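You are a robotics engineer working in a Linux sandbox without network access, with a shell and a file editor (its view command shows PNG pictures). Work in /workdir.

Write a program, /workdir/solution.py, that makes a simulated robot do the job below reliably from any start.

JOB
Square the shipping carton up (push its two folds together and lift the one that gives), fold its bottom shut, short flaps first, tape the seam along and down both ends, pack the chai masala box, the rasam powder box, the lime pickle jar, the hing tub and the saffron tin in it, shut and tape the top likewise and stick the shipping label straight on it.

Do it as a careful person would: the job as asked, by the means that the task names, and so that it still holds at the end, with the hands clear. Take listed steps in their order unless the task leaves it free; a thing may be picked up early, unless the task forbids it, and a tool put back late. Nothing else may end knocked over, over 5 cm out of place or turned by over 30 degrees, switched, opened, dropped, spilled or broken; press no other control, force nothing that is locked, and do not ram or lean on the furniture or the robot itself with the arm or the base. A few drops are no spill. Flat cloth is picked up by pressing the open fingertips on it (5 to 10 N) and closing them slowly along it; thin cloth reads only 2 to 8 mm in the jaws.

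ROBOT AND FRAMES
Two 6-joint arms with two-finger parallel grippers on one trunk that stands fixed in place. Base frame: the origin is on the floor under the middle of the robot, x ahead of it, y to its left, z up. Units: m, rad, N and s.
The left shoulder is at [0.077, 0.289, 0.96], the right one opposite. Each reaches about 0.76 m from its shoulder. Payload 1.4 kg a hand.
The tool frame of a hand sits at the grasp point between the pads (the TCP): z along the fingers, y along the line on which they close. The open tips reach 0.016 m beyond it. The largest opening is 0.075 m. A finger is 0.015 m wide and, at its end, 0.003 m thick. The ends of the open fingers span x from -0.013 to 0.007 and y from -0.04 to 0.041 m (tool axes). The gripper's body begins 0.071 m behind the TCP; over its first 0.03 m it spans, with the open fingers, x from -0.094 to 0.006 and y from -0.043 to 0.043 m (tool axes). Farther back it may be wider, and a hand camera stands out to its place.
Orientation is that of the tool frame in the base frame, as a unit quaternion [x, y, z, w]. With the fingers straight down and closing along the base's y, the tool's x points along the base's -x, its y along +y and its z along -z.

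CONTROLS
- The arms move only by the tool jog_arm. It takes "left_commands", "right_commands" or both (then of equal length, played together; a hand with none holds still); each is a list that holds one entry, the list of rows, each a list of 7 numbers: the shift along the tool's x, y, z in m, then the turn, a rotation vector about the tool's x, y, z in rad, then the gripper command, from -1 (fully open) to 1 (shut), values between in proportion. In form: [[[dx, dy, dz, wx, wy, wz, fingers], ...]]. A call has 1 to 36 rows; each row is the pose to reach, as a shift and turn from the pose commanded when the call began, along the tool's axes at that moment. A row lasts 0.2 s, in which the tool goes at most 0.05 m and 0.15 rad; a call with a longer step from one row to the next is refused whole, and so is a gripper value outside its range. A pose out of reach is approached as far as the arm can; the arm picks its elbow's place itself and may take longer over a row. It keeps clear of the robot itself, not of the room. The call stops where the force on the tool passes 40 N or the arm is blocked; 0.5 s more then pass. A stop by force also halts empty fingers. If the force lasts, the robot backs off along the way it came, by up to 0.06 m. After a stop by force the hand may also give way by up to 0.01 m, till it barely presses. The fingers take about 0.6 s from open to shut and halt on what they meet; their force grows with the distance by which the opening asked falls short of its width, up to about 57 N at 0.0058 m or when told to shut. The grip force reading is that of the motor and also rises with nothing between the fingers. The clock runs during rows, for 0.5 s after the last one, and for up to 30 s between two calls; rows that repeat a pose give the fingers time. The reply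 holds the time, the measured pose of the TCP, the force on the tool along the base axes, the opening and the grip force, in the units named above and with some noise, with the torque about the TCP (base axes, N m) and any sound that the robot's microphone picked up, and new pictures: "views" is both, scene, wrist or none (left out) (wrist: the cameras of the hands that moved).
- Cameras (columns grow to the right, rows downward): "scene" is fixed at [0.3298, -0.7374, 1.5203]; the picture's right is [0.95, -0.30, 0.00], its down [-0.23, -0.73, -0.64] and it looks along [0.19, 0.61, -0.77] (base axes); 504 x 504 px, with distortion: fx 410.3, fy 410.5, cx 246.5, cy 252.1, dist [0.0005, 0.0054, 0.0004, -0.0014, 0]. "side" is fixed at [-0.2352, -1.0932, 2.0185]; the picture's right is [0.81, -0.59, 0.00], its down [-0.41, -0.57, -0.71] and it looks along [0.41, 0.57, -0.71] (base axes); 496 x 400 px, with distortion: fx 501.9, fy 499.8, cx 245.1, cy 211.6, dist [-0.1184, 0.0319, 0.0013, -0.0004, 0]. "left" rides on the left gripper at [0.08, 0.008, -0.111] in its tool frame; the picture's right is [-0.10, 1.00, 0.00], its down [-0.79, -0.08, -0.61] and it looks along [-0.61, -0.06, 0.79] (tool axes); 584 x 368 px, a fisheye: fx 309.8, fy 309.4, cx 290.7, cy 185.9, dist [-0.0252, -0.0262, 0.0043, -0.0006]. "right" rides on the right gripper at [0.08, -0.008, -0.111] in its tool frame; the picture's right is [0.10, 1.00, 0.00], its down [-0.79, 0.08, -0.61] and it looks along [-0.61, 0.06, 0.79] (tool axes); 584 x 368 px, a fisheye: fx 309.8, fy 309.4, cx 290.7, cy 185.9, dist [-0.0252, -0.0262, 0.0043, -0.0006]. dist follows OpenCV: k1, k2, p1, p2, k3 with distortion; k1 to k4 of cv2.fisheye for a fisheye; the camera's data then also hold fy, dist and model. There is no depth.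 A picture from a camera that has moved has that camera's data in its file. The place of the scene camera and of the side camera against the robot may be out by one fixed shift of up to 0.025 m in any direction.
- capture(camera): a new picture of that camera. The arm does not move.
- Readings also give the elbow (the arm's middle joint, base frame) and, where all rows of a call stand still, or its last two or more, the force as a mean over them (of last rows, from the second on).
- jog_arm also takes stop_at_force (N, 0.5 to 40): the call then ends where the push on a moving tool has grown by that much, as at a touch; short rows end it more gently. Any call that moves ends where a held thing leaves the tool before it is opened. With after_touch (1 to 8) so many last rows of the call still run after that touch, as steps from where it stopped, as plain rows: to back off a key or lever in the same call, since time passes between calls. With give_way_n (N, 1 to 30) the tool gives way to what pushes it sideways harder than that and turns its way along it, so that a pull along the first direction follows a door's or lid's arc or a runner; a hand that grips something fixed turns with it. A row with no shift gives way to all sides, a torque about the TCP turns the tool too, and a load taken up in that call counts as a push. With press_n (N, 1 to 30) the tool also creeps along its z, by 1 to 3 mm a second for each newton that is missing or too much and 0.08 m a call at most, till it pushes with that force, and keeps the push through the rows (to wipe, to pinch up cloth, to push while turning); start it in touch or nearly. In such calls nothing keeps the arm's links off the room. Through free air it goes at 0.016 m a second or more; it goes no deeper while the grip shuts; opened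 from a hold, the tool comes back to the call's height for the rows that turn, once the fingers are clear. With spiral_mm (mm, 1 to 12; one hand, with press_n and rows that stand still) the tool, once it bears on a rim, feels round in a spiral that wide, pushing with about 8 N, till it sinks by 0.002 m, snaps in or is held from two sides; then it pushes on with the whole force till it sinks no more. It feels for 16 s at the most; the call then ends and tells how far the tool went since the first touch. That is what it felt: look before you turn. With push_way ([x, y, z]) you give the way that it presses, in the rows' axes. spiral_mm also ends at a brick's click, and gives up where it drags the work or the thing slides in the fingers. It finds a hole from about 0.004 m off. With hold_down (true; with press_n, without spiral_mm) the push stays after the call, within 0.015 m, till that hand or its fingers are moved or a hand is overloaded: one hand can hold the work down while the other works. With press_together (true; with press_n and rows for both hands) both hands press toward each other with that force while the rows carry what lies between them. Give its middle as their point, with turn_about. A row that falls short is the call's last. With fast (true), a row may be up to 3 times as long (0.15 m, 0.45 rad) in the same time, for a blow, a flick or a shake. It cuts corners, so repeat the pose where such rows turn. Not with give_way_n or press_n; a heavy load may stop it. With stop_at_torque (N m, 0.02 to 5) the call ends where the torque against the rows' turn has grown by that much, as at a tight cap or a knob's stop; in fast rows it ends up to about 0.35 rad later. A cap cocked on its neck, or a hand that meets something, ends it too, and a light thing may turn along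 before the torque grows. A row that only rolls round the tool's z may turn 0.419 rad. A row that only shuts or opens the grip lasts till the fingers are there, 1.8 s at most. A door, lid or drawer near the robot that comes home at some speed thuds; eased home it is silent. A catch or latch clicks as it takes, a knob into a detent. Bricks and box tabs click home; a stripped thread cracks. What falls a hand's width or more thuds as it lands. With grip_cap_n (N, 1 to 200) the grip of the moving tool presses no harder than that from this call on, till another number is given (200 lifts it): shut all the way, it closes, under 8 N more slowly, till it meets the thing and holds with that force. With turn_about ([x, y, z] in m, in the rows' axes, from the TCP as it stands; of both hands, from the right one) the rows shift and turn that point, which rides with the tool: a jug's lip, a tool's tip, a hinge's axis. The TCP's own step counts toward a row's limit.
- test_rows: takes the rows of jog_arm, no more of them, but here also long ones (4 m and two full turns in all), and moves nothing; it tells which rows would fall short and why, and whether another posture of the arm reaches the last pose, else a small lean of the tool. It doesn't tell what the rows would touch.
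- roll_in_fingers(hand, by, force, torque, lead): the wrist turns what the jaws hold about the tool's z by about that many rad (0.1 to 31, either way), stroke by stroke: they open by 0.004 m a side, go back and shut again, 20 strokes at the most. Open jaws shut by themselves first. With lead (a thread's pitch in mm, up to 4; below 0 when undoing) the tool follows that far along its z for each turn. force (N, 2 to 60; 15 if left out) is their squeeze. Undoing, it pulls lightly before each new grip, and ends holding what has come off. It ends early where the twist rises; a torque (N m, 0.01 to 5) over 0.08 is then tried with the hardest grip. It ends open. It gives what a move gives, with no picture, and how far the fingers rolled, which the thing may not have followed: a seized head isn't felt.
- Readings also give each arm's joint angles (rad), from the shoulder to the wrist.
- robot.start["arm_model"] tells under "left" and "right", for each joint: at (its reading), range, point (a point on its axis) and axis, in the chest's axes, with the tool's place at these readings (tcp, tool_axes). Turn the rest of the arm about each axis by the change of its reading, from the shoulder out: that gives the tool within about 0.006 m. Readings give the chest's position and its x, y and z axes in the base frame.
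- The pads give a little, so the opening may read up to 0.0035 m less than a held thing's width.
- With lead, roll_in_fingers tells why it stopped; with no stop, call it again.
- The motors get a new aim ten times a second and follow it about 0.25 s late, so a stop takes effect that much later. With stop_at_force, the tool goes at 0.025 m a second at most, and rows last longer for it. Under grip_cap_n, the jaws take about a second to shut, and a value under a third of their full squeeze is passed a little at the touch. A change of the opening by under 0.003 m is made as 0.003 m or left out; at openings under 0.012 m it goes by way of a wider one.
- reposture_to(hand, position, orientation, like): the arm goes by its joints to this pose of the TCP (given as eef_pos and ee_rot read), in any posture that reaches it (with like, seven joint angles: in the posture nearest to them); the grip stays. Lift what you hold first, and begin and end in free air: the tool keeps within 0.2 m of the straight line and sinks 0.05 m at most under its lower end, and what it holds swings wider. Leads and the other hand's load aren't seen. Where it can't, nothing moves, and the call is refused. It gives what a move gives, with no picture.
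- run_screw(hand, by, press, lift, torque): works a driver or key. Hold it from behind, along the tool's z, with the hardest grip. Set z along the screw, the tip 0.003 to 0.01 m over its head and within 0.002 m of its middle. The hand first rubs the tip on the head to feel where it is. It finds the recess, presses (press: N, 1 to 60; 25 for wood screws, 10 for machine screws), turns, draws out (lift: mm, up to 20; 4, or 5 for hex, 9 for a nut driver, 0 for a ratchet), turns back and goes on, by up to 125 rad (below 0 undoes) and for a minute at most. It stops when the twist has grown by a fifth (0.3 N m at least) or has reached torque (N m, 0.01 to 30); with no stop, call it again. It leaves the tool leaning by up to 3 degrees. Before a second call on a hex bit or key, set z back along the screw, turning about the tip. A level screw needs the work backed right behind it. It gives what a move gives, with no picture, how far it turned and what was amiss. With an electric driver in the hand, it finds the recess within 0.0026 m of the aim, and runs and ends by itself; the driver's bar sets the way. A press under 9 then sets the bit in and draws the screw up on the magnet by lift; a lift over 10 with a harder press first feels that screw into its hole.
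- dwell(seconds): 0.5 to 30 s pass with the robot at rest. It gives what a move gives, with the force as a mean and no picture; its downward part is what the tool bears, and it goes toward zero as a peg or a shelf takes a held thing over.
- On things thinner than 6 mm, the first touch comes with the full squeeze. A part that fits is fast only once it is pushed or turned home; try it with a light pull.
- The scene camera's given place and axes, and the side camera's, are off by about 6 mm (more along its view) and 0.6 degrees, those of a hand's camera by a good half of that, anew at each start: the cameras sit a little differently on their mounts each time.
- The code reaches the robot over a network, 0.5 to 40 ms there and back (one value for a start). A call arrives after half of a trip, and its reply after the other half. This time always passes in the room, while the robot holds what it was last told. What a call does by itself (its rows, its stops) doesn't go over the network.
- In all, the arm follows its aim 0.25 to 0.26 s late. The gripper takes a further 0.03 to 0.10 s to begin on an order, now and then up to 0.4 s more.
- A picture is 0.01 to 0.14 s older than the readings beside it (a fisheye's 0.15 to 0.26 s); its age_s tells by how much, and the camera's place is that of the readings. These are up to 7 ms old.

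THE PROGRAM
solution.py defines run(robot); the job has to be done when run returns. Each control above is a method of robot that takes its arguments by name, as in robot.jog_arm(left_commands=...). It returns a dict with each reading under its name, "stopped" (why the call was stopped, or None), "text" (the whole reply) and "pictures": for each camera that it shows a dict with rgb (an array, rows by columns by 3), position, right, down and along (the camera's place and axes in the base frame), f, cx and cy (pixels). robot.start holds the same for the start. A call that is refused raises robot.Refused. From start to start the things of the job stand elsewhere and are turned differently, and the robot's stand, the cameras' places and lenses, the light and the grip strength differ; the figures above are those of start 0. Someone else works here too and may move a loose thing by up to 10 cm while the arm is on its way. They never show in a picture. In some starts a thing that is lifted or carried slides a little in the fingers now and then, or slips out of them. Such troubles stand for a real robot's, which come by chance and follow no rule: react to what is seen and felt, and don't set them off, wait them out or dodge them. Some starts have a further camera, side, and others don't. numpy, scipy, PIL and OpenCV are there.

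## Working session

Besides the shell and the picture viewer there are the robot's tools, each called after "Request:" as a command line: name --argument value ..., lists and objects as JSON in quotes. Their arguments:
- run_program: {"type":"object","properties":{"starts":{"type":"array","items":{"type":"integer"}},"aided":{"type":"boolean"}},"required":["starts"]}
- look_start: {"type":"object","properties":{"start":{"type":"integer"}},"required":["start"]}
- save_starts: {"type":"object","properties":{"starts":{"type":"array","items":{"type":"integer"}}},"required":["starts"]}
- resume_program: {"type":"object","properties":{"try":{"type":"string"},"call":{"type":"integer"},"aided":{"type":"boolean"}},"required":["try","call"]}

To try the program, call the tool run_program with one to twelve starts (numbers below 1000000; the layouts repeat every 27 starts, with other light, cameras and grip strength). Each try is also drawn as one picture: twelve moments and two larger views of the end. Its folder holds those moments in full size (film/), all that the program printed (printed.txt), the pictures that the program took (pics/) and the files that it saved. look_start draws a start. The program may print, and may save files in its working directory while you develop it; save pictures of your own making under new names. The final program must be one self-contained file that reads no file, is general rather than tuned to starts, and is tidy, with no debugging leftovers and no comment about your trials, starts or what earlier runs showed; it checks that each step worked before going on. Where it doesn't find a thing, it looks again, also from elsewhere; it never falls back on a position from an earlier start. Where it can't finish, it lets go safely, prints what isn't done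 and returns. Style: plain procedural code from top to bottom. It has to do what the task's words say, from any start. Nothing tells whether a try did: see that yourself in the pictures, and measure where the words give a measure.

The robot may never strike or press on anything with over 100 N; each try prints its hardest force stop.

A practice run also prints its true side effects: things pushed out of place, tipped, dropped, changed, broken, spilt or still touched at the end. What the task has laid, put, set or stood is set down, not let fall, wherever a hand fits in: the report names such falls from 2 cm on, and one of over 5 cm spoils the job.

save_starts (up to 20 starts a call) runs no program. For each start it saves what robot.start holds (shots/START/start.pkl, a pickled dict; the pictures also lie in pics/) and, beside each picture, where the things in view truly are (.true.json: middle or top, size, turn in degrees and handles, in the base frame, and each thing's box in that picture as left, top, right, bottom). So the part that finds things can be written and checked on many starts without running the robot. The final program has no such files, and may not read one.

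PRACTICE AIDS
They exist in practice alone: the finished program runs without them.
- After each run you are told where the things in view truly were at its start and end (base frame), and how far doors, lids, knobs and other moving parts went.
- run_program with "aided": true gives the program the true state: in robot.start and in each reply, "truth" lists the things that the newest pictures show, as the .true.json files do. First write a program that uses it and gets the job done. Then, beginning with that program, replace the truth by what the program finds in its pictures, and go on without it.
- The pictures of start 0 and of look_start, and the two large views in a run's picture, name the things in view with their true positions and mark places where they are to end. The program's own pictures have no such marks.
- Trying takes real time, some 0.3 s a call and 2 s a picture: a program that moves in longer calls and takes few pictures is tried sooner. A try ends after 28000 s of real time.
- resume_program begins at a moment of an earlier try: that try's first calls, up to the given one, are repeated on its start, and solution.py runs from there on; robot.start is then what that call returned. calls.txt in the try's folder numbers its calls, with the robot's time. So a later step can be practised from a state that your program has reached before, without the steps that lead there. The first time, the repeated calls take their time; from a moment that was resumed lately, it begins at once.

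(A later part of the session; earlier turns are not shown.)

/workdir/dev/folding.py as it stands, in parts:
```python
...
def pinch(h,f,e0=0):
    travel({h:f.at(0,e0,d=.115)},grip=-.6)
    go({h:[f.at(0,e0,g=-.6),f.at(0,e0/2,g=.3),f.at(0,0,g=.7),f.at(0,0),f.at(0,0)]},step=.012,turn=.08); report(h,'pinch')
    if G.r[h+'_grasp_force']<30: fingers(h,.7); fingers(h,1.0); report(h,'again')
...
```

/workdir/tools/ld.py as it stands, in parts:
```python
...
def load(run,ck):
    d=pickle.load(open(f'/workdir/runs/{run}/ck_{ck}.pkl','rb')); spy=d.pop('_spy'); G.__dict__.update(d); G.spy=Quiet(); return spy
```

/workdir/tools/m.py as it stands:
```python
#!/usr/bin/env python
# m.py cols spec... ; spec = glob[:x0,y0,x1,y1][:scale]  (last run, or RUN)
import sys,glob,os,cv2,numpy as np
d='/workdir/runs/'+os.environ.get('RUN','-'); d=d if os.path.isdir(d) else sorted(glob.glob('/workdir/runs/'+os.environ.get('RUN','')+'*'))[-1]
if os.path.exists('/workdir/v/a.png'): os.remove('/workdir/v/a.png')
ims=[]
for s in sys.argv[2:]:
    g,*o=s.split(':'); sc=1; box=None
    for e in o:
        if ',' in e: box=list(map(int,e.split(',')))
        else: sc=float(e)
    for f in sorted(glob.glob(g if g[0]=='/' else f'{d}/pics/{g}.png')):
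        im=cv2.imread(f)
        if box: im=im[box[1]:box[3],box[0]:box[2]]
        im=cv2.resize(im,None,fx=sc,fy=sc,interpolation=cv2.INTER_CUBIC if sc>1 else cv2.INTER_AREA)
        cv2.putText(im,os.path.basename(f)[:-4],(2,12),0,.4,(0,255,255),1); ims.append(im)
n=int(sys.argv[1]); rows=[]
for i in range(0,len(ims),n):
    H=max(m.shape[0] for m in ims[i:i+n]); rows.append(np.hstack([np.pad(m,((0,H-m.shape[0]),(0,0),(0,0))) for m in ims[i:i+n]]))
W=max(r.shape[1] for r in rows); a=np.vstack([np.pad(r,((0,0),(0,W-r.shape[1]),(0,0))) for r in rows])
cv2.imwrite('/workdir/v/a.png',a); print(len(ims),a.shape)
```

```bash
cd /workdir; cat src/things.py
```

```text
from calib import *
from scipy.optimize import minimize

# Least and greatest hue (degrees) and saturation of the colours that things are told by.
HUES = {'red': (-14, 9, 0.3, 1), 'orange': (10, 23, 0.55, 1), 'tape': (20, 38, 0.53, 1), 'card': (24, 41, 0.27, 0.9), 'yellow': (41, 58, 0.6, 1),
        'cream': (42, 62, 0.22, 0.55), 'lime': (75, 124, 0.25, 1), 'green': (128, 168, 0.27, 1)}
# Length, breadth, height, whether it is round, and colours.
GOODS = {'hing tub': (0.04, 0.04, 0.062, True, 'yellow red'), 'saffron tin': (0.046, 0.046, 0.036, True, 'red'),
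         'lime pickle jar': (0.052, 0.052, 0.07, True, 'lime cream'), 'chai masala box': (0.056, 0.034, 0.075, False, 'green'),
         'rasam powder box': (0.056, 0.034, 0.075, False, 'orange')}


def colours(cam):
    """A picture's pixels by colour."""
    if 'colours' not in cam:
        brown(cam)
        hue, sat, val = cv2.split(cv2.cvtColor(cam['im'] / 255, cv2.COLOR_RGB2HSV))
        hue = (hue + 40) % 360 - 40
        px = project(cam, ground(0.34, 0.72, -0.7, 0.34, TABLE, 0.006))
        px = px[in_view(cam, px, 2)].astype(int)
        s, v = sat[px[:, 1], px[:, 0]], val[px[:, 1], px[:, 0]]
        v = v[(s < 0.09) & (v > 0.33)]
        if len(v) > 600:
            G.level[cam['name']] = np.percentile(v, 60)
        level = G.level.get(cam['name'], 0.55)
        C = {name: (hue > a) & (hue < b) & (sat > c) & (sat <= d) & (val > 0.3 * level) for name, (a, b, c, d) in HUES.items()}
        C['red'] &= (val > 0.65 * level) | (sat > 0.7)
        C['white'] = (sat < 0.25) & (val > min(1.35 * level, 0.92))
        C['paper'] = C['white'] | ((sat > 0.08) & (sat < 0.27) & (hue > 20) & (hue < 65) & (val > 1.05 * level))
        C['table'] = (sat < 0.12) & (val > 0.65 * level) & ~C['paper']
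        C['drab'] = C['table'] | ((sat < 0.27) & (hue > 5) & (hue < 45) & (val > 0.6 * level) & ~C['white'])
        C['dark'] = (sat < 0.35) & (val < 0.6 * level)
        cam['colours'] = C
    return cam['colours']


def votes(cam, kind):
    """Where a picture speaks for a thing (1) and against it (-1); kind is 'its colours / colours that cannot hide it'."""
    if kind not in cam:
        C = colours(cam)
        yes, no = (sum((C[name] for name in names.split()), np.zeros(cam['rgb'].shape[:2], np.float32)) > 0 for names in kind.split('/'))
        cam[kind] = cv2.GaussianBlur((yes.astype(np.float32) - (no & ~yes)) * unhidden(cam), (0, 0), 0.8)
    return cam[kind]


def sweep(cams, stamp, turns, area, avoid=()):
    """The place in an area at which some points [(kind, x, y, z)] of a thing best match the pictures."""
    cell, rim = 0.005, 0.005 * math.ceil(max(math.hypot(x, y) for _, x, y, _ in stamp) / 0.005 + 1)
    maps = {}
    for kind, z in {(e[0], e[3]) for e in stamp}:
        P = ground(area[0] - rim, area[1] + rim, area[2] - rim, area[3] + rim, TABLE + z, cell)
        maps[kind, z] = 0
        for cam in cams:
            px = project(cam, P)
            maps[kind, z] += sample(votes(cam, kind), px) * (in_view(cam, px, 2) & ((P - cam['p']) @ cam['R'][:, 2] > 0))
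    k = round(rim / cell)
    P = P[k:-k, k:-k]
    free = np.ones(P.shape[:2])
    for x, y, r in avoid:
        free *= np.hypot(P[..., 0] - x, P[..., 1] - y) > r
    best = (-np.inf, None)
    for t in np.radians(turns):
        total = 0
        for kind, x, y, z in stamp:
            i, j = k + np.round(rot(Z, t)[:2, :2] @ V(x, y) / cell).astype(int)
            total = total + maps[kind, z][i:i + P.shape[0], j:j + P.shape[1]]
        total = cv2.GaussianBlur(total * free / len(stamp), (0, 0), 1.0) - 100 * (1 - free)
        i = np.unravel_index(total.argmax(), total.shape)
        if total[i] > best[0]:
            best = (total[i], V(*P[i][:2], t))
    return best[1]


def windows(cams, parts, margin):
    """For each picture that shows the parts, the votes round them at a scale that suits their size."""
    out = []
    for cam in cams:
        P = np.vstack([np.vstack(lumps) for lumps in parts.values()])
        if ((P - cam['p']) @ cam['R'][:, 2]).max() < 0.03:
            continue
        px, H, W = project(cam, P), *cam['rgb'].shape[:2]
        pad = margin * cam['f'][0] / np.linalg.norm(P.mean(0) - cam['p']) + 2
        lo, hi = np.maximum(px.min(0) - pad, 0).astype(int), np.minimum(px.max(0) + pad, (W, H)).astype(int)
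        if (hi - lo).min() > 4:
            k = int(np.clip(400 / (hi - lo).max(), 1, 4))
            out.append((cam, lo, k, {kind: cv2.resize(votes(cam, kind)[lo[1]:hi[1], lo[0]:hi[0]], None, fx=k, fy=k) for kind in parts}))
    return out


def outlines(window, parts):
    """For each kind, a window's votes and the mask of the convex lumps of that kind."""
    cam, lo, k, crops = window
    for kind, lumps in parts.items():
        px = np.clip(((project(cam, np.vstack(lumps)) - lo + 0.5) * k - 0.5) * 16, -3e5, 3e5).astype(np.int32)
        mask, i = np.zeros(crops[kind].shape, np.uint8), 0
        for lump in lumps:
            cv2.fillConvexPoly(mask, cv2.convexHull(px[i:i + len(lump)]), 1, cv2.LINE_8, 4)
            i += len(lump)
        yield crops[kind], mask


def match(cams, shape, x, steps, margin=0.04):
    """Moves a shape's unknowns x till its outline best matches the pictures.

    shape(x) gives {kind: [points of a convex lump]}. Returns x, the share of the votes inside the outline that
    speak for it, and the share of the outline that they fill in the best picture."""
    x, steps = np.array(x, float), np.array(steps, float)
    for scale in (1.0, 0.3):
        wins = windows(cams, shape(x), margin)
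        if not wins:
            return x, 0.0, 0.0

        def lack(d):
            parts = shape(x + d * steps)
            return 2.0 * d @ d - sum(cv2.mean(crop, mask)[0] * cv2.countNonZero(mask) / w[2] ** 2 for w in wins for crop, mask in outlines(w, parts))
        simplex = np.vstack([np.zeros(len(x)), np.eye(len(x)) * scale]) - scale / (len(x) + 1)
        x = x + steps * minimize(lack, simplex[0], method='Nelder-Mead', options=dict(initial_simplex=simplex, xatol=0.03, fatol=1e9, maxfev=70 * len(x))).x
    tally = np.array([sum(V(np.maximum(crop[mask > 0], 0).sum(), np.abs(crop[mask > 0]).sum(), mask.sum()) for crop, mask in outlines(w, shape(x))) / w[2] ** 2 for w in wins])
    return x, tally[:, 0].sum() / (tally[:, 1].sum() + 1), (tally[:, 0] / (tally[:, 2] + 30)).max()


def good_shape(name):
    a, b, high, is_round, hues = GOODS[name]
    body = drum(0, 0, a / 2, 0, high) if is_round else cuboid(-a / 2, a / 2, -b / 2, b / 2, 0, high)
    return lambda x: {hues + ' / drab': [placed(x, body)]}


def fit_good(cams, name, x, turns):
    """Place (x, y, turn) of one of the goods near x, starting from each of some turns; None if it is not there."""
    fits = [match(cams, good_shape(name), (*x[:2], t), (0.008, 0.008, 0.0 if GOODS[name][3] else 0.16 * len(turns)), 0.02) for t in turns]
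    x, pure, full = max(fits, key=lambda e: e[1] + e[2])
    log('   found', name, x.round(4), round(pure, 2), round(full, 2))  # dev
    return x if pure > 0.65 and full > 0.4 else None


def find_good(cams, name):
    """Place (x, y, turn) of one of the goods, or None."""
    _, _, high, is_round, hues = GOODS[name]
    kind = hues + ' / drab'
    own = hues.split()[0] + ' / drab red yellow'
    stamp = [(kind, x, y, high * 0.5) for x, y in ((0.012, 0), (-0.012, 0), (0, 0.012), (0, -0.012))] + [(kind, 0, 0, high * 0.9), (kind, 0, 0, high * 0.1)]
    stamp += [(own, 0, 0, high * (0.95 if 'lime' in own else 0.2))] * 4
    avoid = [(*G.at[n][:2], 0.03) for n in GOODS if n != name and n in G.at]
    avoid += [(*placed(G.at['gun'], V(x, -0.01, 0))[:2], 0.06) for x in (-0.12, -0.05, 0.04) if 'gun' in G.at]
    return fit_good(cams, name, sweep(cams, stamp, [0], (0.2, 0.85, -0.35, 0.46), avoid), [0] if is_round else [0, 1.05, 2.1])


# The tape gun's roll, its hub and its handle, in its frame: x to its nose, y to the top of its roll, z up as it lies.
ROLL, HUB, HANDLE = drum(0.039, 0.008, 0.054, -0.024, 0.024), drum(0.039, 0.008, 0.038, 0.024, 0.026), cuboid(-0.1535, -0.025, -0.029, -0.009, -0.016, 0.016)


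def gun_shape(x):
    return {'tape red / table': [placed(x, ROLL + Z * 0.029)], 'red / table card': [placed(x, lump + Z * 0.029) for lump in (HUB, HANDLE)]}


def find_gun(cams, area=(0.3, 0.8, -0.8, -0.3)):
    """Place (x, y, turn) of the tape gun as it lies on its side, or None."""
    stamp = [('red / table card', x, -0.019, 0.04) for x in (-0.14, -0.11, -0.08, -0.05)] + [('red / table card', 0.039, 0.008, 0.055)] * 2
    stamp += [('tape / table', 0.039 + 0.046 * math.cos(a), 0.008 + 0.046 * math.sin(a), 0.052) for a in (0, 1.6, 3.1, 4.7)]
    x, pure, full = match(cams, gun_shape, sweep(cams, stamp, range(-180, 180, 6), area), (0.006, 0.006, 0.06), 0.02)
    log('   found gun', x.round(4), round(pure, 2), round(full, 2))  # dev
    return x if pure > 0.8 and full > 0.4 else None


def find_label(cams, area=(0.35, 0.85, -0.15, 0.4)):
    """Middle and heading (from its free end into the feeder) of the label, or None."""
    stamp = [('white /', x, y, 0.075) for x in (-0.048, -0.024, 0, 0.024, 0.048) for y in (-0.03, 0.03)]
    stamp += [('/ white', x, y, 0.075) for x in (-0.048, -0.024, 0, 0.024, 0.048) for y in (-0.05, 0.05)]
    stamp += [('dark / white', 0.072, y, 0.075) for y in (-0.03, 0, 0.03)] + [('/ white', -0.07, y, 0.075) for y in (-0.03, 0, 0.03)]

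    def shape(x):
        return {'white / table': [placed(x, cuboid(-0.057, 0.057, -0.038, 0.038, 0.075, 0.075))]}
    avoid = [(*placed(G.at['leaflet'], V(x, y, 0))[:2], 0.09) for x in (0.05, 0.15) for y in np.linspace(-0.18, 0.18, 7)]
    x, pure, full = match(cams, shape, sweep(cams, stamp, range(-90, 90, 6), area, avoid), (0.005, 0.005, 0.08), 0.02)
    log('   found label', x.round(4), round(pure, 2), round(full, 2))  # dev
    return x if pure > 0.55 and full > 0.4 else None


def find_leaflet(cams):
    """Middle of the leaflet's front edge on the table, and the way it leans back."""
    stamp = [('paper / table', 0.02, y, 0.027) for y in np.linspace(-0.19, 0.19, 7)] + [('table / paper', -0.015, y, 0) for y in np.linspace(-0.19, 0.19, 7)]
    stamp += [('table / paper', 0.02, y, 0.027) for y in (-0.23, 0.23)]
    return sweep(cams, stamp, range(-24, 25, 2), (0.6, 0.95, -0.5, 0.1))


def find_edge(cams, axis, lo, hi, along):
    """Where along an axis (0 or 1), between lo and hi, the table top ends."""
    u, v = np.meshgrid(np.arange(min(lo, hi) - 0.016, max(lo, hi) + 0.016, 0.002), np.arange(*along, 0.01), indexing='ij')
    P = np.stack([*((u, v), (v, u))[axis], np.full(u.shape, TABLE)], -1)
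    step = 0
    for cam in cams:
        px = project(cam, P)
        top = sample(votes(cam, 'table /'), px)[::int(np.sign(hi - lo))]
        seen = (in_view(cam, px, 2) & ((P - cam['p']) @ cam['R'][:, 2] > 0))[::int(np.sign(hi - lo))]
        step = step + sum(((top[8 + k:len(top) - 8 + k] - top[8 - k:len(top) - 8 - k]) * (seen[16:] & seen[:-16])).sum(1) for k in (2, 4, 8))
    return u[::int(np.sign(hi - lo)), 0][8 + step.argmax()]
```

```bash
cd /workdir; grep -v "! eased" runs/100_start7/log.txt | sed -n '/== 4 tap/,$p' | cut -c1-200; grep -v "! eased" runs/100_start5/log.txt | sed -n '25,45p' | cut -c1-200; ls runs/100_start7/film runs/100_start7/pics | tail -30; cat src/fold.py
```

```text
[168 302s] == 4 taping the bottom
[175 314s]    gun at hover [-0.002 -0.001  0.014] 0.9869 0.8636
[175 314s]      err gun [-8.  1.] 0 tilt 0
[179 319s]    gripped gun 0.0218 51.2
[184 331s]      gun tack true-model vuz [-4.  2. -5.] tilt 85 91 roller [   5. -100.   54.]
[185 334s]      gun tack pressed true-model vuz [-3.  2. -4.] tilt 85 91 roller [  3. -72.  16.]
[187 338s]    >> heard: thud | stopped in row 2 (right hand): the held thing left the tool; the commanded pose is now the measured one [0.2, -0.3, 3.4] [0.2, -0.3, 0.3]
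[197 352s]    found gun [ 0.6581 -0.489   1.3746] 0.97 0.84
[203 361s]    gun at hover [-0.    -0.001  0.004] 0.9855 0.6336
[203 361s]      err gun [-5. -3.] 0 tilt 0
[206 366s]    >> stopped in row 2 (right hand): the arm was blocked (hand on something outside); the commanded pose is now the measured one [-1.0, 0.0, 2.3] [-0.8, 1.9, 3.7]
[208 368s]    gripped gun 0 38.7
[218 383s]    found gun [ 0.6836 -0.4997  1.5593] 0.97 0.84
[224 392s]    gun at hover [-0.008 -0.004 -0.025] 0.9601 0.5852
[224 392s]      err gun [-14.  -7.] -2 tilt 0
[228 398s]    gripped gun 0 39.4
[238 413s]    found gun [ 0.6939 -0.4856  1.5386] 0.97 0.83
[244 422s]    gun at hover [-0.012 -0.003 -0.018] 0.9394 0.6386
[244 422s]      err gun [-19.  -6.] -2 tilt 0
[248 427s]    >> stopped in row 1 (right hand): the force on the tool passed its limit at 40 N (the readings are from after the stop); the commande [-1.0, 0.2, 2.9] [-2.7, 1.0, 1.2]
[250 430s]    gripped gun 0 39.1
[260 444s]    found gun [ 0.7125 -0.4753  1.604 ] 0.97 0.84
[266 453s]    gun at hover [0.002 0.    0.015] 0.9746 0.8223
[266 453s]      err gun [-3. -3.] 0 tilt 0
[278 472s]    found gun [ 0.7264 -0.4704  1.7117] 0.97 0.84
[284 481s]    gun at hover [ 0.    -0.     0.025] 0.9683 0.8162
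[284 481s]      err gun [-7. -4.] 0 tilt 0
[296 500s]    found gun [ 0.7687 -0.4708  1.9728] 0.97 0.84
[302 509s]    gun at hover [0.006 0.002 0.059] 0.9781 0.8923
[302 509s]      err gun [ 1. -3.] 2 tilt 0
[306 516s]    >> stopped in row 1 (right hand): the force on the tool passed its limit at 40 N (the readings are from after the stop); the commande [0.8, 0.2, 3.8] [-1.1, 0.7, 0.8]
[308 518s]    gripped gun 0 39.5
[318 534s]    found gun [ 0.7867 -0.47    2.0891] 0.97 0.82
[318 534s] TROUBLE the tape gun could not be picked up
[44 75s]      err gun [-2.  2.] -1 tilt 0
[44 75s]    in the way ['rasam powder box']
[49 78s]    found rasam powder box [0.3366 0.1143 1.4038] 0.95 0.81
[49 78s]      err rasam powder box [5. 0.] -2 tilt 0
[52 83s]    gripped rasam powder box 0.0332 0.034
[53 86s]    >> stopped in row 6 (left hand): the held thing left the tool; the commanded pose is now the measured one [0.9, -0.5, -0.3] [-0.4, -0.8, 0.0]
[62 98s]    found rasam powder box [0.3524 0.1529 1.691 ] 0.96 0.87
[67 101s]    found rasam powder box [0.3545 0.1558 1.7172] 0.93 0.72
[67 101s]      err rasam powder box [5. 1.] 0 tilt 0
[72 108s]    gripped rasam powder box 0.0332 0.034
[77 115s]    put rasam powder box 0.0332 [-2. -1.  4.]
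[79 117s] == ckpt 1 call 79 16:41:22 cpu 7
[79 117s] == 1 squaring the carton up
[80 123s]      ~ leftW=2 [0.478, -0.105, 0.742] yaw -90 tilt 0
[84 123s]    flat [ 0.475 -0.187] 0 0.98/1.00 err [-1.  1.] 0
[84 123s]    drag [ 0.475 -0.187  0.005] 0.025 0 {'left': [array([12., 20.]), array([12., 10.])], 'right': [array([12., 10.]), array([ 2., 40.])]}
[84 123s]    in the way ['hing tub']
[90 129s]    found hing tub [ 0.6532 -0.0623  0.    ] 0.99 0.74
[91 133s]      ~ leftW=2
[93 135s]      ~ leftW=2 [0.478, -0.105, 0.742] yaw -90 tilt 0
[98 139s]    found hing tub [ 0.6527 -0.0621  0.    ] 0.98 0.7
315_scene.json
315_scene.png
316_side.json
316_side.png
322_right.json
322_right.png
324_right.json
324_right.png
326_right.json
326_right.png
327_scene.json
327_scene.png
328_side.json
328_side.png
332_right.json
332_right.png
333_scene.json
333_scene.png
334_side.json
334_side.png
344_right.json
344_right.png
346_right.json
346_right.png
348_right.json
348_right.png
349_scene.json
349_scene.png
350_side.json
350_side.png
from erect import *

# The edge of the hand's body that is farthest from the fingers' axis, in the tool's frame.
BAR = V(-0.104, 0, -0.063)


def spot(box, v, u, z):
    """A point by the middle of a carton's rim: v across, u along it to the left, z up."""
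    return box[0] + rot(Z, box[1]) @ V(v, u, z)


def flap_pose(box, name, tilt, off, bend, ahead=0.0, grip=1.0, down=0.0, skew=0.0, deep=0.055):
    """Fingers astride an upper flap, off from its middle toward the hand; the flap is bent inward, and the hand by some degrees more."""
    hinge, n, _ = sides(*box, skew)[name]
    axis = np.cross(n, Z)
    way = axis * np.sign(axis @ rot(Z, box[1]) @ (X if name in HANDS else -Y))
    R = rot(axis, deg(bend + ahead)) @ lean(math.degrees(math.atan2(way[1], way[0])), tilt)
    return (*tip(hinge - way * off + rot(axis, deg(bend)) @ Z * deep, R), grip, -Z * down)


def pinch_flap(h, name, tilt, off, ahead=0.0, wide=-0.6, free=()):
    """Takes an upper flap between the fingers; returns the carton's place."""
    for _ in range(3):
        box, bend = (G.box.c, G.box.psi), G.box.flaps[name]

        def at(share, grip, **kw):
            return flap_pose(box, name, tilt, off, bend, ahead * share, grip, skew=G.box.skew, **kw)
        travel({h: at(1, wide, deep=0.115)}, grip=wide)
        go({h: [at(1, wide), at(0.7, 0.2), at(0.3, 0.7), at(0, 1.0), at(0, 1.0)]}, step=0.012, turn=0.08)
        if G.r[h + '_grasp_force'] < 30:
            fingers(h, 0.7)
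            fingers(h, 1.0)
        log('   pinch', name, G.r[h + '_width'], G.r[h + '_grasp_force'], (lag(h) * 1000).round())  # dev
        if pinched(h) and G.r[h + '_width'] < 0.006:
            return box
        go({h: [at(0, wide), at(1, wide, deep=0.115)]}, step=0.015)
        see_box(h, free=(*free, name))
    raise Trouble(f'the {name} flap could not be taken')


def crease_short():
    """Bends the short flaps of the loose tube one by one; held down by them, it is pulled square and to its place."""
    for name, ahead, tilt in (('right', 0, 28), ('left', 15, 30)):
        c, _ = pinch_flap('right', name, tilt, 0.0, ahead, -1.0, ('skew',))
        box, skew = (V(*G.work, c[2]), 0.0), G.box.skew

        def at(bend, ahead, share, **kw):
            return flap_pose(box, name, tilt, 0.0, bend, ahead, skew=skew * share, **kw)
        go({'right': [at(0, 0, 1, down=-1), at(0, 0, 1, down=3), at(5, 10, 0.8, down=5), at(20, 14, 0.4, down=6), at(35, 14, 0, down=6), at(45, 14, 0, down=6),
                      at(25, 0, 0, down=1), at(22, 0, 0, grip=0.0), at(22, 0, 0, grip=0.0, deep=0.125)]}, step=0.01, turn=0.08)
        set_box(c=box[0], psi=0.0, skew=0.0, **{name: 25})
        see_box(*HANDS, free=('skew', name))


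def straighten():
    """Bends short flaps that lean into the open carton back upright."""
    for name, ahead in (('right', 0), ('left', 15)):
        for more in (0, 8):
            bend = G.box.flaps[name]
            if bend > 12:
                box = pinch_flap('right', name, 30, 0.0, ahead, -1.0)

                def at(bend, **kw):
                    return flap_pose(box, name, 30, 0.0, bend, **kw)
                go({'right': [at(bend, down=3), at(0, down=5), at(-0.8 * bend - more, down=5), at(0, down=1), at(0, grip=0.0), at(0, grip=0.0, deep=0.125)]}, step=0.01, turn=0.08)
                set_box(**{name: 0})
                see_box(*HANDS, free=HANDS)


def short_pose(h, box, bend, torque=0.0, gap=0.0):
    """Shut fingertips that push a short flap inward."""
    A, s, a = rot(Z, box[1]), SIDE[h], deg(bend)
    n, up = V(0, s * math.cos(a), math.sin(a)), V(0, -s * math.sin(a), math.cos(a))
    R = A @ (lean(-90, 52) @ rot(X, deg(-8)) if h == 'left' else rot(Y, deg(-4)) @ lean(90, 42, 180))
    return (*tip(spot(box, *(V(0.007, s * LONG / 2, -CARD) + up * 0.057 + n * (0.006 + gap))), R), 1.0, -A @ n * torque / 0.057)


def bar_pose(box, up, u, v, tilt, down=0.0, back=2):
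    """The right hand upside down, so that the edge of its body bears on flaps like a bar; at a tilt of 41 the fingertips are as low."""
    R = rot(Z, box[1]) @ rot(Y, deg(-back)) @ lean(90, tilt, 180)
    return spot(box, v, u, up) - R @ BAR, R, 1.0, -Z * down


def fold_short():
    """Folds both short flaps at once; in the end the right hand lies across them."""
    box, first = (G.box.c, G.box.psi), min(G.box.flaps[h] for h in HANDS)

    def at(*a, **kw):
        return {h: short_pose(h, box, *a, **kw) for h in HANDS}

    def bar(up, u, down=0.0):
        return bar_pose(box, up, u, -0.022, 42, down, 5)
    torque = 0.25 if first < 15 else 0.15
    travel(at(first, gap=0.04), grip=1.0)
    together([at(first), at(first + 7, torque * 0.6), at(first + 17, torque), at(first + 30, torque), *(at(bend, 0.16) for bend in (60, 75, 90, 100) if bend > first + 30)], step=0.012)
    log('   short', *((lag(h) * 1000).round() for h in HANDS))  # dev
    go({'right': [at(80, 0.05)['right'], at(60)['right'], at(45, gap=0.02)['right'], bar(0.085, -0.19), bar(0.072, -0.08)]}, step=0.02)
    G.point['right'] = BAR
    settle('right')
    go({'right': [bar(0.047, -0.077), bar(0.025, -0.069, 1.5), bar(0.005, -0.064, 2.5), bar(-0.007, -0.063, 3)]}, step=0.008)
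    log('   bar', (lag('right') * 1000).round())  # dev
    G.point['right'] = (BAR + Z * 0.016) / 2
    together([{'left': e['left'], 'right': bar(-0.007, -0.063, down)} for e, down in ((at(92, 0.1), 3.5), (at(80), 4.5), (at(60, gap=0.02), 4.5))], step=0.012)
    log('   bridge', (lag('right') * 1000).round())  # dev
    set_box(left=90, right=90)
    see_box('left')


def hold_pose(box, up, down=0.0, v=0.0):
    """The left hand's open fingertips, one on each long flap."""
    return (*tip(spot(box, v, 0.085, up), rot(Z, box[1]) @ lean(-90, 54)), -1.0, -Z * down)


def leave_flap():
    p, R = aim('left')
    go({'left': [(p, R, 0.65, 0 * Z), (p, R), (p, R), (p + rot(Z, G.box.psi) @ V(0, 0.06, 0.012), R)]}, step=0.012)


def fold_far():
    """Bends the far flap over the short ones, which it then keeps down, and lets the right hand press it flat."""
    held = box = pinch_flap('left', 'far', 70, 0.09)

    def far(bend, ahead, down):
        return flap_pose(held, 'far', 70, 0.09, bend, ahead, down=down)

    def bar(up, v, down=0.0):
        return bar_pose(box, up, -0.085, v, 54, down)
    go({'left': [far(0, 0, 4), far(5, 6, 6), far(20, 8, 6), far(40, 5, 5)]}, step=0.01, turn=0.08)
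    log('   far 40', (lag('left') * 1000).round())  # dev
    go({'right': [bar_pose(box, 0.03, -0.063, -0.022, 42, 0, 5), bar_pose(box, 0.085, -0.075, -0.022, 46, 0, 5)]}, step=0.012)
    G.point['right'] = BAR
    go({'left': [far(55, 2, 4), far(64, 0, 4)], 'right': [bar(0.085, 0), bar(0.07, 0.05)]}, step=0.01, turn=0.08)
    set_box(far=64)
    box = see_box(close=('right',))
    go({'right': [bar(0.055, 0.061)]}, step=0.012)
    settle('right')
    go({'right': [bar(0.035, 0.061, 1), bar(0.028, 0.06, 3)]}, step=0.012)
    leave_flap()
    go({'right': [bar(0.012, 0.057, 5), bar(0.002, 0.056, 7), bar(0.002, 0.056, 10), bar(0.002, 0.056, 13)]}, step=0.008)
    log('   far shut', (lag('right') * 1000).round())  # dev
    set_box(far=90)
    see_box('left', close=('right',))


def fold_near():
    """Creases the near flap and sweeps it flat; in the end the left hand holds both long flaps down."""
    box = pinch_flap('left', 'near', 78, 0.09)

    def near(bend, ahead, down):
        return flap_pose(box, 'near', 78, 0.09, bend, ahead, down=down)

    def sweeping(bend, down):
        return hold_pose(box, 0.003 + 0.055 * math.cos(deg(bend)), down, 0.055 * math.sin(deg(bend)) - 0.05)
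    go({'left': [near(5, 6, 3), near(20, 8, 4), near(50, 5, 4), near(64, 0, 4), near(40, 0, 0)]}, step=0.01, turn=0.08)
    leave_flap()
    set_box(near=35)
    travel({'left': hold_pose(box, 0.11, 0, -0.042)}, grip=-1.0)
    go({'left': [sweeping(*e) for e in ((10, 0), (30, 0), (45, 1), (60, 2), (75, 3), (90, 4), (90, 8), (90, 12))]}, step=0.01)
    log('   held', (lag('left') * 1000).round())  # dev
    p, R = aim('right')
    go({'right': [(p, R, 1.0, -Z * 5), (p + Z * 0.01, R, 1.0, 0 * Z), (p + Z * 0.08, R)]}, step=0.012)
    unload('right')
    set_box(near=90)
    see_box('right')
    if lag('left')[2] > 0.008:
        raise Trouble('the long flaps are not down')
```

```bash
cd /workdir; ls runs/100_start7/pics | tr '\n' ' ' | cut -c1-2500 | tr ' ' '\n' | grep png | tail -45 | tr '\n' ' '; RUN=100_start7 tools/m.py 2 '20[0-9]_right' '21[0-4]_right' '21[0-4]_scene' 2>&1 | tail -3
```

```text
093_left.png 094_right.png 095_scene.png 096_side.png 117_left.png 118_right.png 119_scene.png 120_side.png 129_left.png 130_right.png 131_scene.png 132_side.png 139_left.png 140_right.png 141_scene.png 142_side.png 148_left.png 149_right.png 150_scene.png 151_side.png 161_left.png 162_scene.png 163_side.png 170_scene.png 171_side.png 172_right.png 180_left.png 181_scene.png 182_side.png 183_right.png 193_right.png 194_scene.png 195_side.png 200_right.png 201_scene.png 202_side.png 219_right.png 221_right.png 224_right.png 225_scene.png 226_side.png 230_right.png 231_scene.png 232_side.png 241_right.png 1 (368, 584, 3)
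```

View /workdir/v/a.png

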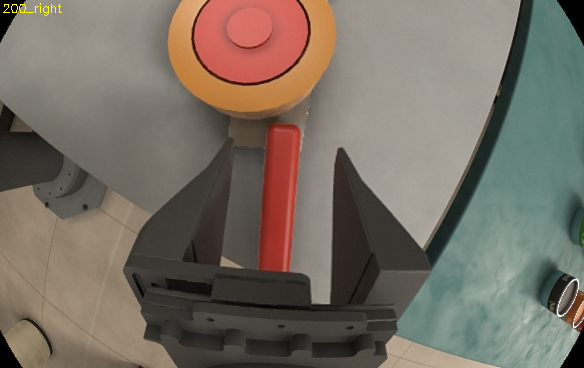

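```bash
cd /workdir; RUN=100_start7 tools/m.py 2 '219_right' '221_right' '230_right' '231_scene:130,60,430,300:2' 2>&1 | tail -3; python3 - <<'E'
import pickle,glob
for f in sorted(glob.glob('/workdir/runs/100_start7/d_*.pkl'))[-1:]:
    d=pickle.load(open(f,'rb')); print(f,d['T'].get('red tape gun'))
E
cat runs/100_start7/printed.txt | tail -5; ls runs/100_start7
```

```text
4 (848, 1184, 3)
/workdir/runs/100_start7/d_lying_100.pkl None
calls.txt
ck_1.pkl
ck_2.pkl
ck_3.pkl
ck_4.pkl
d_box_110.pkl
d_box_119.pkl
d_box_127.pkl
d_box_138.pkl
d_box_146.pkl
d_box_157.pkl
d_box_168.pkl
d_lying_100.pkl
film
film.png
log.txt
pics
printed.txt
solution.py
```

View /workdir/v/a.png

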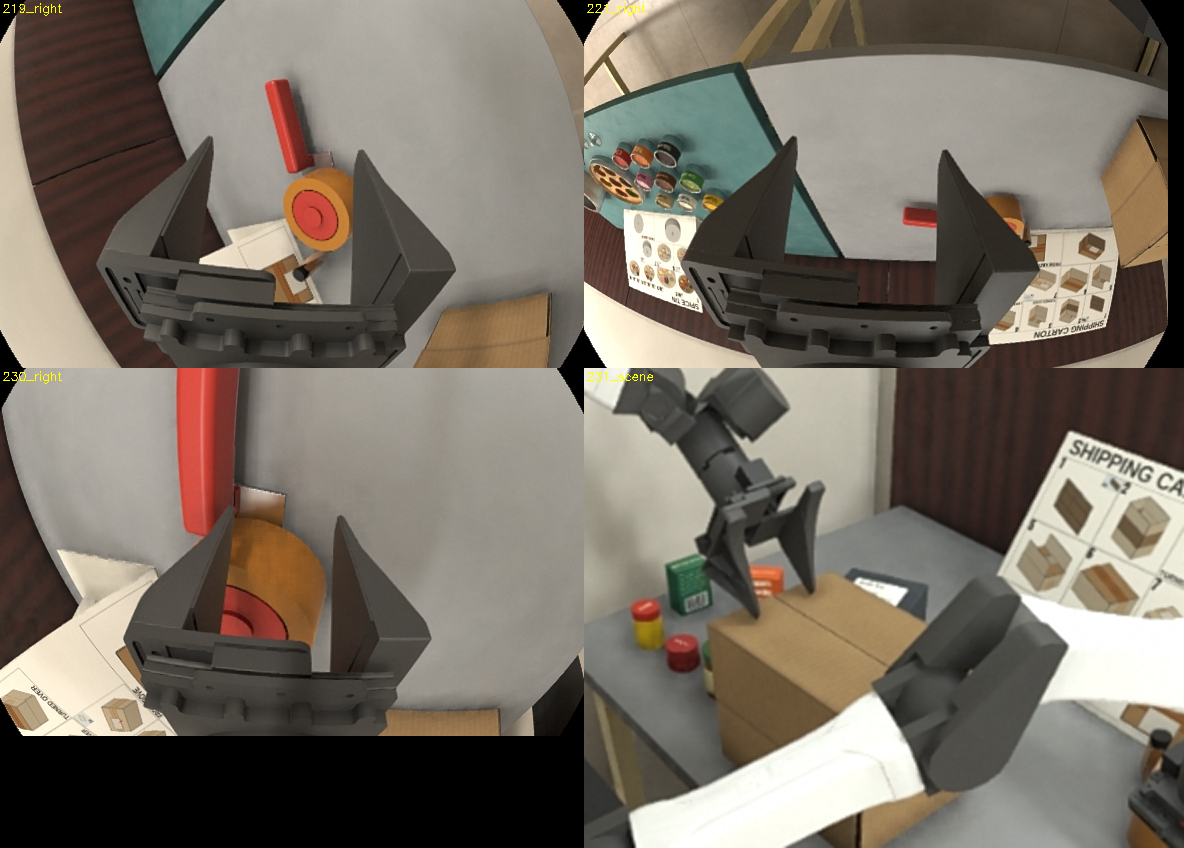

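```bash
cd /workdir; cat tools/sub.py; cat tools/dry.py
```

```text
def sub(f,a,b,n=1):
    f=f if f[0]=='/' else '/workdir/src/'+f
    s=open(f).read(); assert s.count(a)>=1,(f,a); open(f,'w').write(s.replace(a,b,n))
def cut(f,name,new):
    """replaces the top-level def name by new text"""
    import re
    f='/workdir/src/'+f; s=open(f).read(); m=re.search(r'^def %s\(.*?(?=^\S|\Z)'%name,s,re.S|re.M); assert m,name
    m=re.search(r'^def %s\([^\n]*\n(?:(?:[ \t][^\n]*)?\n)*'%name,s,re.M)
    open(f,'w').write(s[:m.start()]+(new.strip('\n')+'\n\n\n' if new else '')+s[m.end():])
"""Kinematic dry run over layouts: dry.py [layouts]; reports the least joint margin and room per stage."""
import sys,os,json,glob,inspect; sys.path.insert(0,'/workdir/tools')
import built as B
from built import *
def truth(s):
    T={}
    for f in glob.glob(f'/workdir/shots/{s}/pics/*.true.json'):
        for t in json.load(open(f))['things']: T[t['name']]=t
    return T
class Quiet:
    def __getattr__(s,n): return lambda *a,**k: None
def dry(s,verbose=False,last=99):
    T=truth(s); st=pickle.load(open(f'/workdir/shots/{s}/start.pkl','rb')); G.__dict__.clear(); begin(SimpleNamespace(start=st)); G.r=dict(G.r); G.spy=Quiet(); G.watchers=[]; out=[]; worst={}; rows=[0]
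    G.say=lambda *a: (out.append(' '.join(map(str,a))) if verbose or 'route' in str(a[0]) and a[2]>.005 or 'clear' in a[0] else None)
    b,l=T['shipping carton back wall'],T['shipping carton left wall']; u=unit((V(*l['centre'])-V(*b['centre']))*V(1,1,0)); flat=V(*(V(*b['centre'])+u*.085)[:2],math.atan2(u[1],u[0])-math.pi/2)
    def fdrive(track,again=0,**kw):
        who=[f.function for f in inspect.stack(0) if f.filename.endswith('built.py') and f.function not in('go','together','travel','fingers','settle','ease','rips','press','<genexpr>')][0]
        for h,tr in track.items():
            for e in tr[::2]+tr[-1:]:
                q=e[0]; G.grip[h]=e[1]; p,R=place_of(h,q); m=min((q-LIM[:,0]).min(),(LIM[:,1]-q).min(),q[2]-.24017); P,r=balls(h,q)
                near={n:gaps(P[22*(n in('table','feeder','label')):],r[22*(n in('table','feeder','label')):],[bl]).min() for n,bl in G.blocks.items() if n[:5] not in('wall ','flap ','carto') and not(n=='table' and len(G.held[h])) and not (who in('pick','put') and n==getattr(G,'cur',None)) and not(who in('take_gun','lay_gun') and n in('gun','handle'))}
                o=other(h); M=whole(o,track[o][min(len(track[o])-1,[id(x) for x in tr].index(id(e)))][0] if o in track else G.q[o]); near['mate']=(np.linalg.norm(P[:,None]-M[0],axis=2)-r[:,None]-M[1]).min()
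                n=min(near,key=near.get); w=worst.setdefault((stage[0],who,h[0]),[9,9,'',''])
                if m<w[0]: w[0]=m; w[3]=f'j{np.argmin(np.minimum(q-LIM[:,0]-V(0,0,.205,0,0,0),LIM[:,1]-q))+1}'+(f' {q.round(2)} {p.round(3)}' if 'Q' in os.environ else '')
                if near[n]<w[1]: w[1:3]=near[n],n
            G.q[h]=tr[-1][0]
        rows[0]+=len(tr)+2.5; G.heard+='rip'
        w=getattr(G,'want',.0215); G.r.update(left_width=w if who in('pick','put') else .003,right_width=.0215 if who=='take_gun' else .003,left_grasp_force=58,right_grasp_force=58)
        return True
    B.drive=fdrive; B.pose=aim; B.settle=lambda *a,**k:None; B.dwell=lambda t:None; B.snap=lambda n:None
    def cal():
        G.empty={h:45 for h in HANDS}; G.q={h:solve(h,*LOOKOUT[h])[0] for h in HANDS}; return flat
    B.calibrate=cal
    edge=EDGE.get(s%27,(.3,.4,-.76,.72))
    B.find_edge=lambda c,ax,lo,hi,al: edge[0] if ax==0 else edge[1] if lo>0 else edge[2]
    B.find_leaflet=lambda c: V(edge[3],-.22,0)
    def thing(c,n,*a):
        G.cur=n
        if n in G.at: return G.at[n]
        t=T.get({'gun':'red tape gun','label':'shipping label'}.get(n,n)) or dict(centre=(flat[0],flat[1]-.32),yaw=10)
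        return V(*t['centre'][:2],deg(wrap(t['yaw']+90*(n=='label'))))
    B.fit_good=lambda c,n,x,t:x; B.recheck=lambda n:None; B.tape_seen=lambda w:np.ones(len(w),int); B.spot_thing=B.find_good=thing; B.find_label=lambda c,*a: G.at['label']; B.match=lambda c,sh,x,*a:(x,1,1)
    def sflat(g):
        look(*HANDS); G.blocks['carton']=block((*g[:2],TABLE+.007),g[2],(.272,.41,.014)); return V(*g)
    def sbox(*hands,free=(),close=()):
        look(*hands); G.box.sure=1
        for k in free:
            if k in('far','near') : G.box.flaps[k]=90
        return set_box()
    B.see_flat=sflat; B.see_box=sbox; B.see_lying=lambda g:(look(*HANDS) and g,1)
    ocrack,opick=ORIG; B.crack=lambda *a: ocrack(*a) or True
    def fpick(name,choose):
        def ch(x):
            g=choose(x); G.cur=name
            if g: G.want=g[3]-.001
            return g
        return opick(name,ch)
    B.pick=fpick; stage=[0]
    def fplaces():
        OP()
        if 'WORK' in os.environ: G.work=V(*eval(os.environ['WORK']))
    B.choose_places=fplaces
    def freach(h,p,R):
        q=OR(h,p,R)
        if G.eased>EE:
            who=[f.function for f in inspect.stack(0) if f.filename.endswith('built.py') and f.function not in('go','together','travel','fingers','settle','ease','rips','press','<genexpr>','<dictcomp>')][0]
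            k=f'{stage[0]}:{who}/{h[0]}'; eased[k]=max(eased.get(k,0),G.eased)
        return q
    B.sight_gun=lambda b:None; B.check_label=lambda:None; B.roller_at=lambda box:(aim('right')[0]+aim('right')[1]@G.point['right']-box[0])@rot(Z,box[1])
    B.reach=freach; eased={}
    try:
        for i,(n,f) in enumerate(STEPS[:last+1]): stage[0]=i; f()
    except Trouble as e: out.append(f'TROUBLE {e} '+str({n[:4]:G.at[n].round(2).tolist() for n in (*GOODS,'label')}))
    bad=[f'{k[0]}:{k[1]}/{k[2]}'+(f' m{v[0]:.2f}{v[3]}' if v[0]<MM else '')+(f' {v[2]}{v[1]*1e3:.0f}' if v[1]<GG else '') for k,v in worst.items() if v[0]<MM or v[1]<GG]
    print(s,vars(G).get('bench'),vars(G).get('work'),f'{rows[0]*.2:.0f}s','|',', '.join(bad),'| eased',' '.join(f'{k}={v}' for k,v in eased.items())); [print('     ',o) for o in out]
ORIG=(B.crack,B.pick); OP=B.choose_places; OR=B.reach; EE=int(os.environ.get('EE',2)); MM=float(os.environ.get('MM',.085)); GG=float(os.environ.get('GG',.002))
EDGE=pickle.load(open('/workdir/data/edges.pkl','rb')) if os.path.exists('/workdir/data/edges.pkl') else {}
if __name__=='__main__':
    for s in map(int,sys.argv[1:]): dry(s,'V' in os.environ,int(os.environ.get('LAST',99)))
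```

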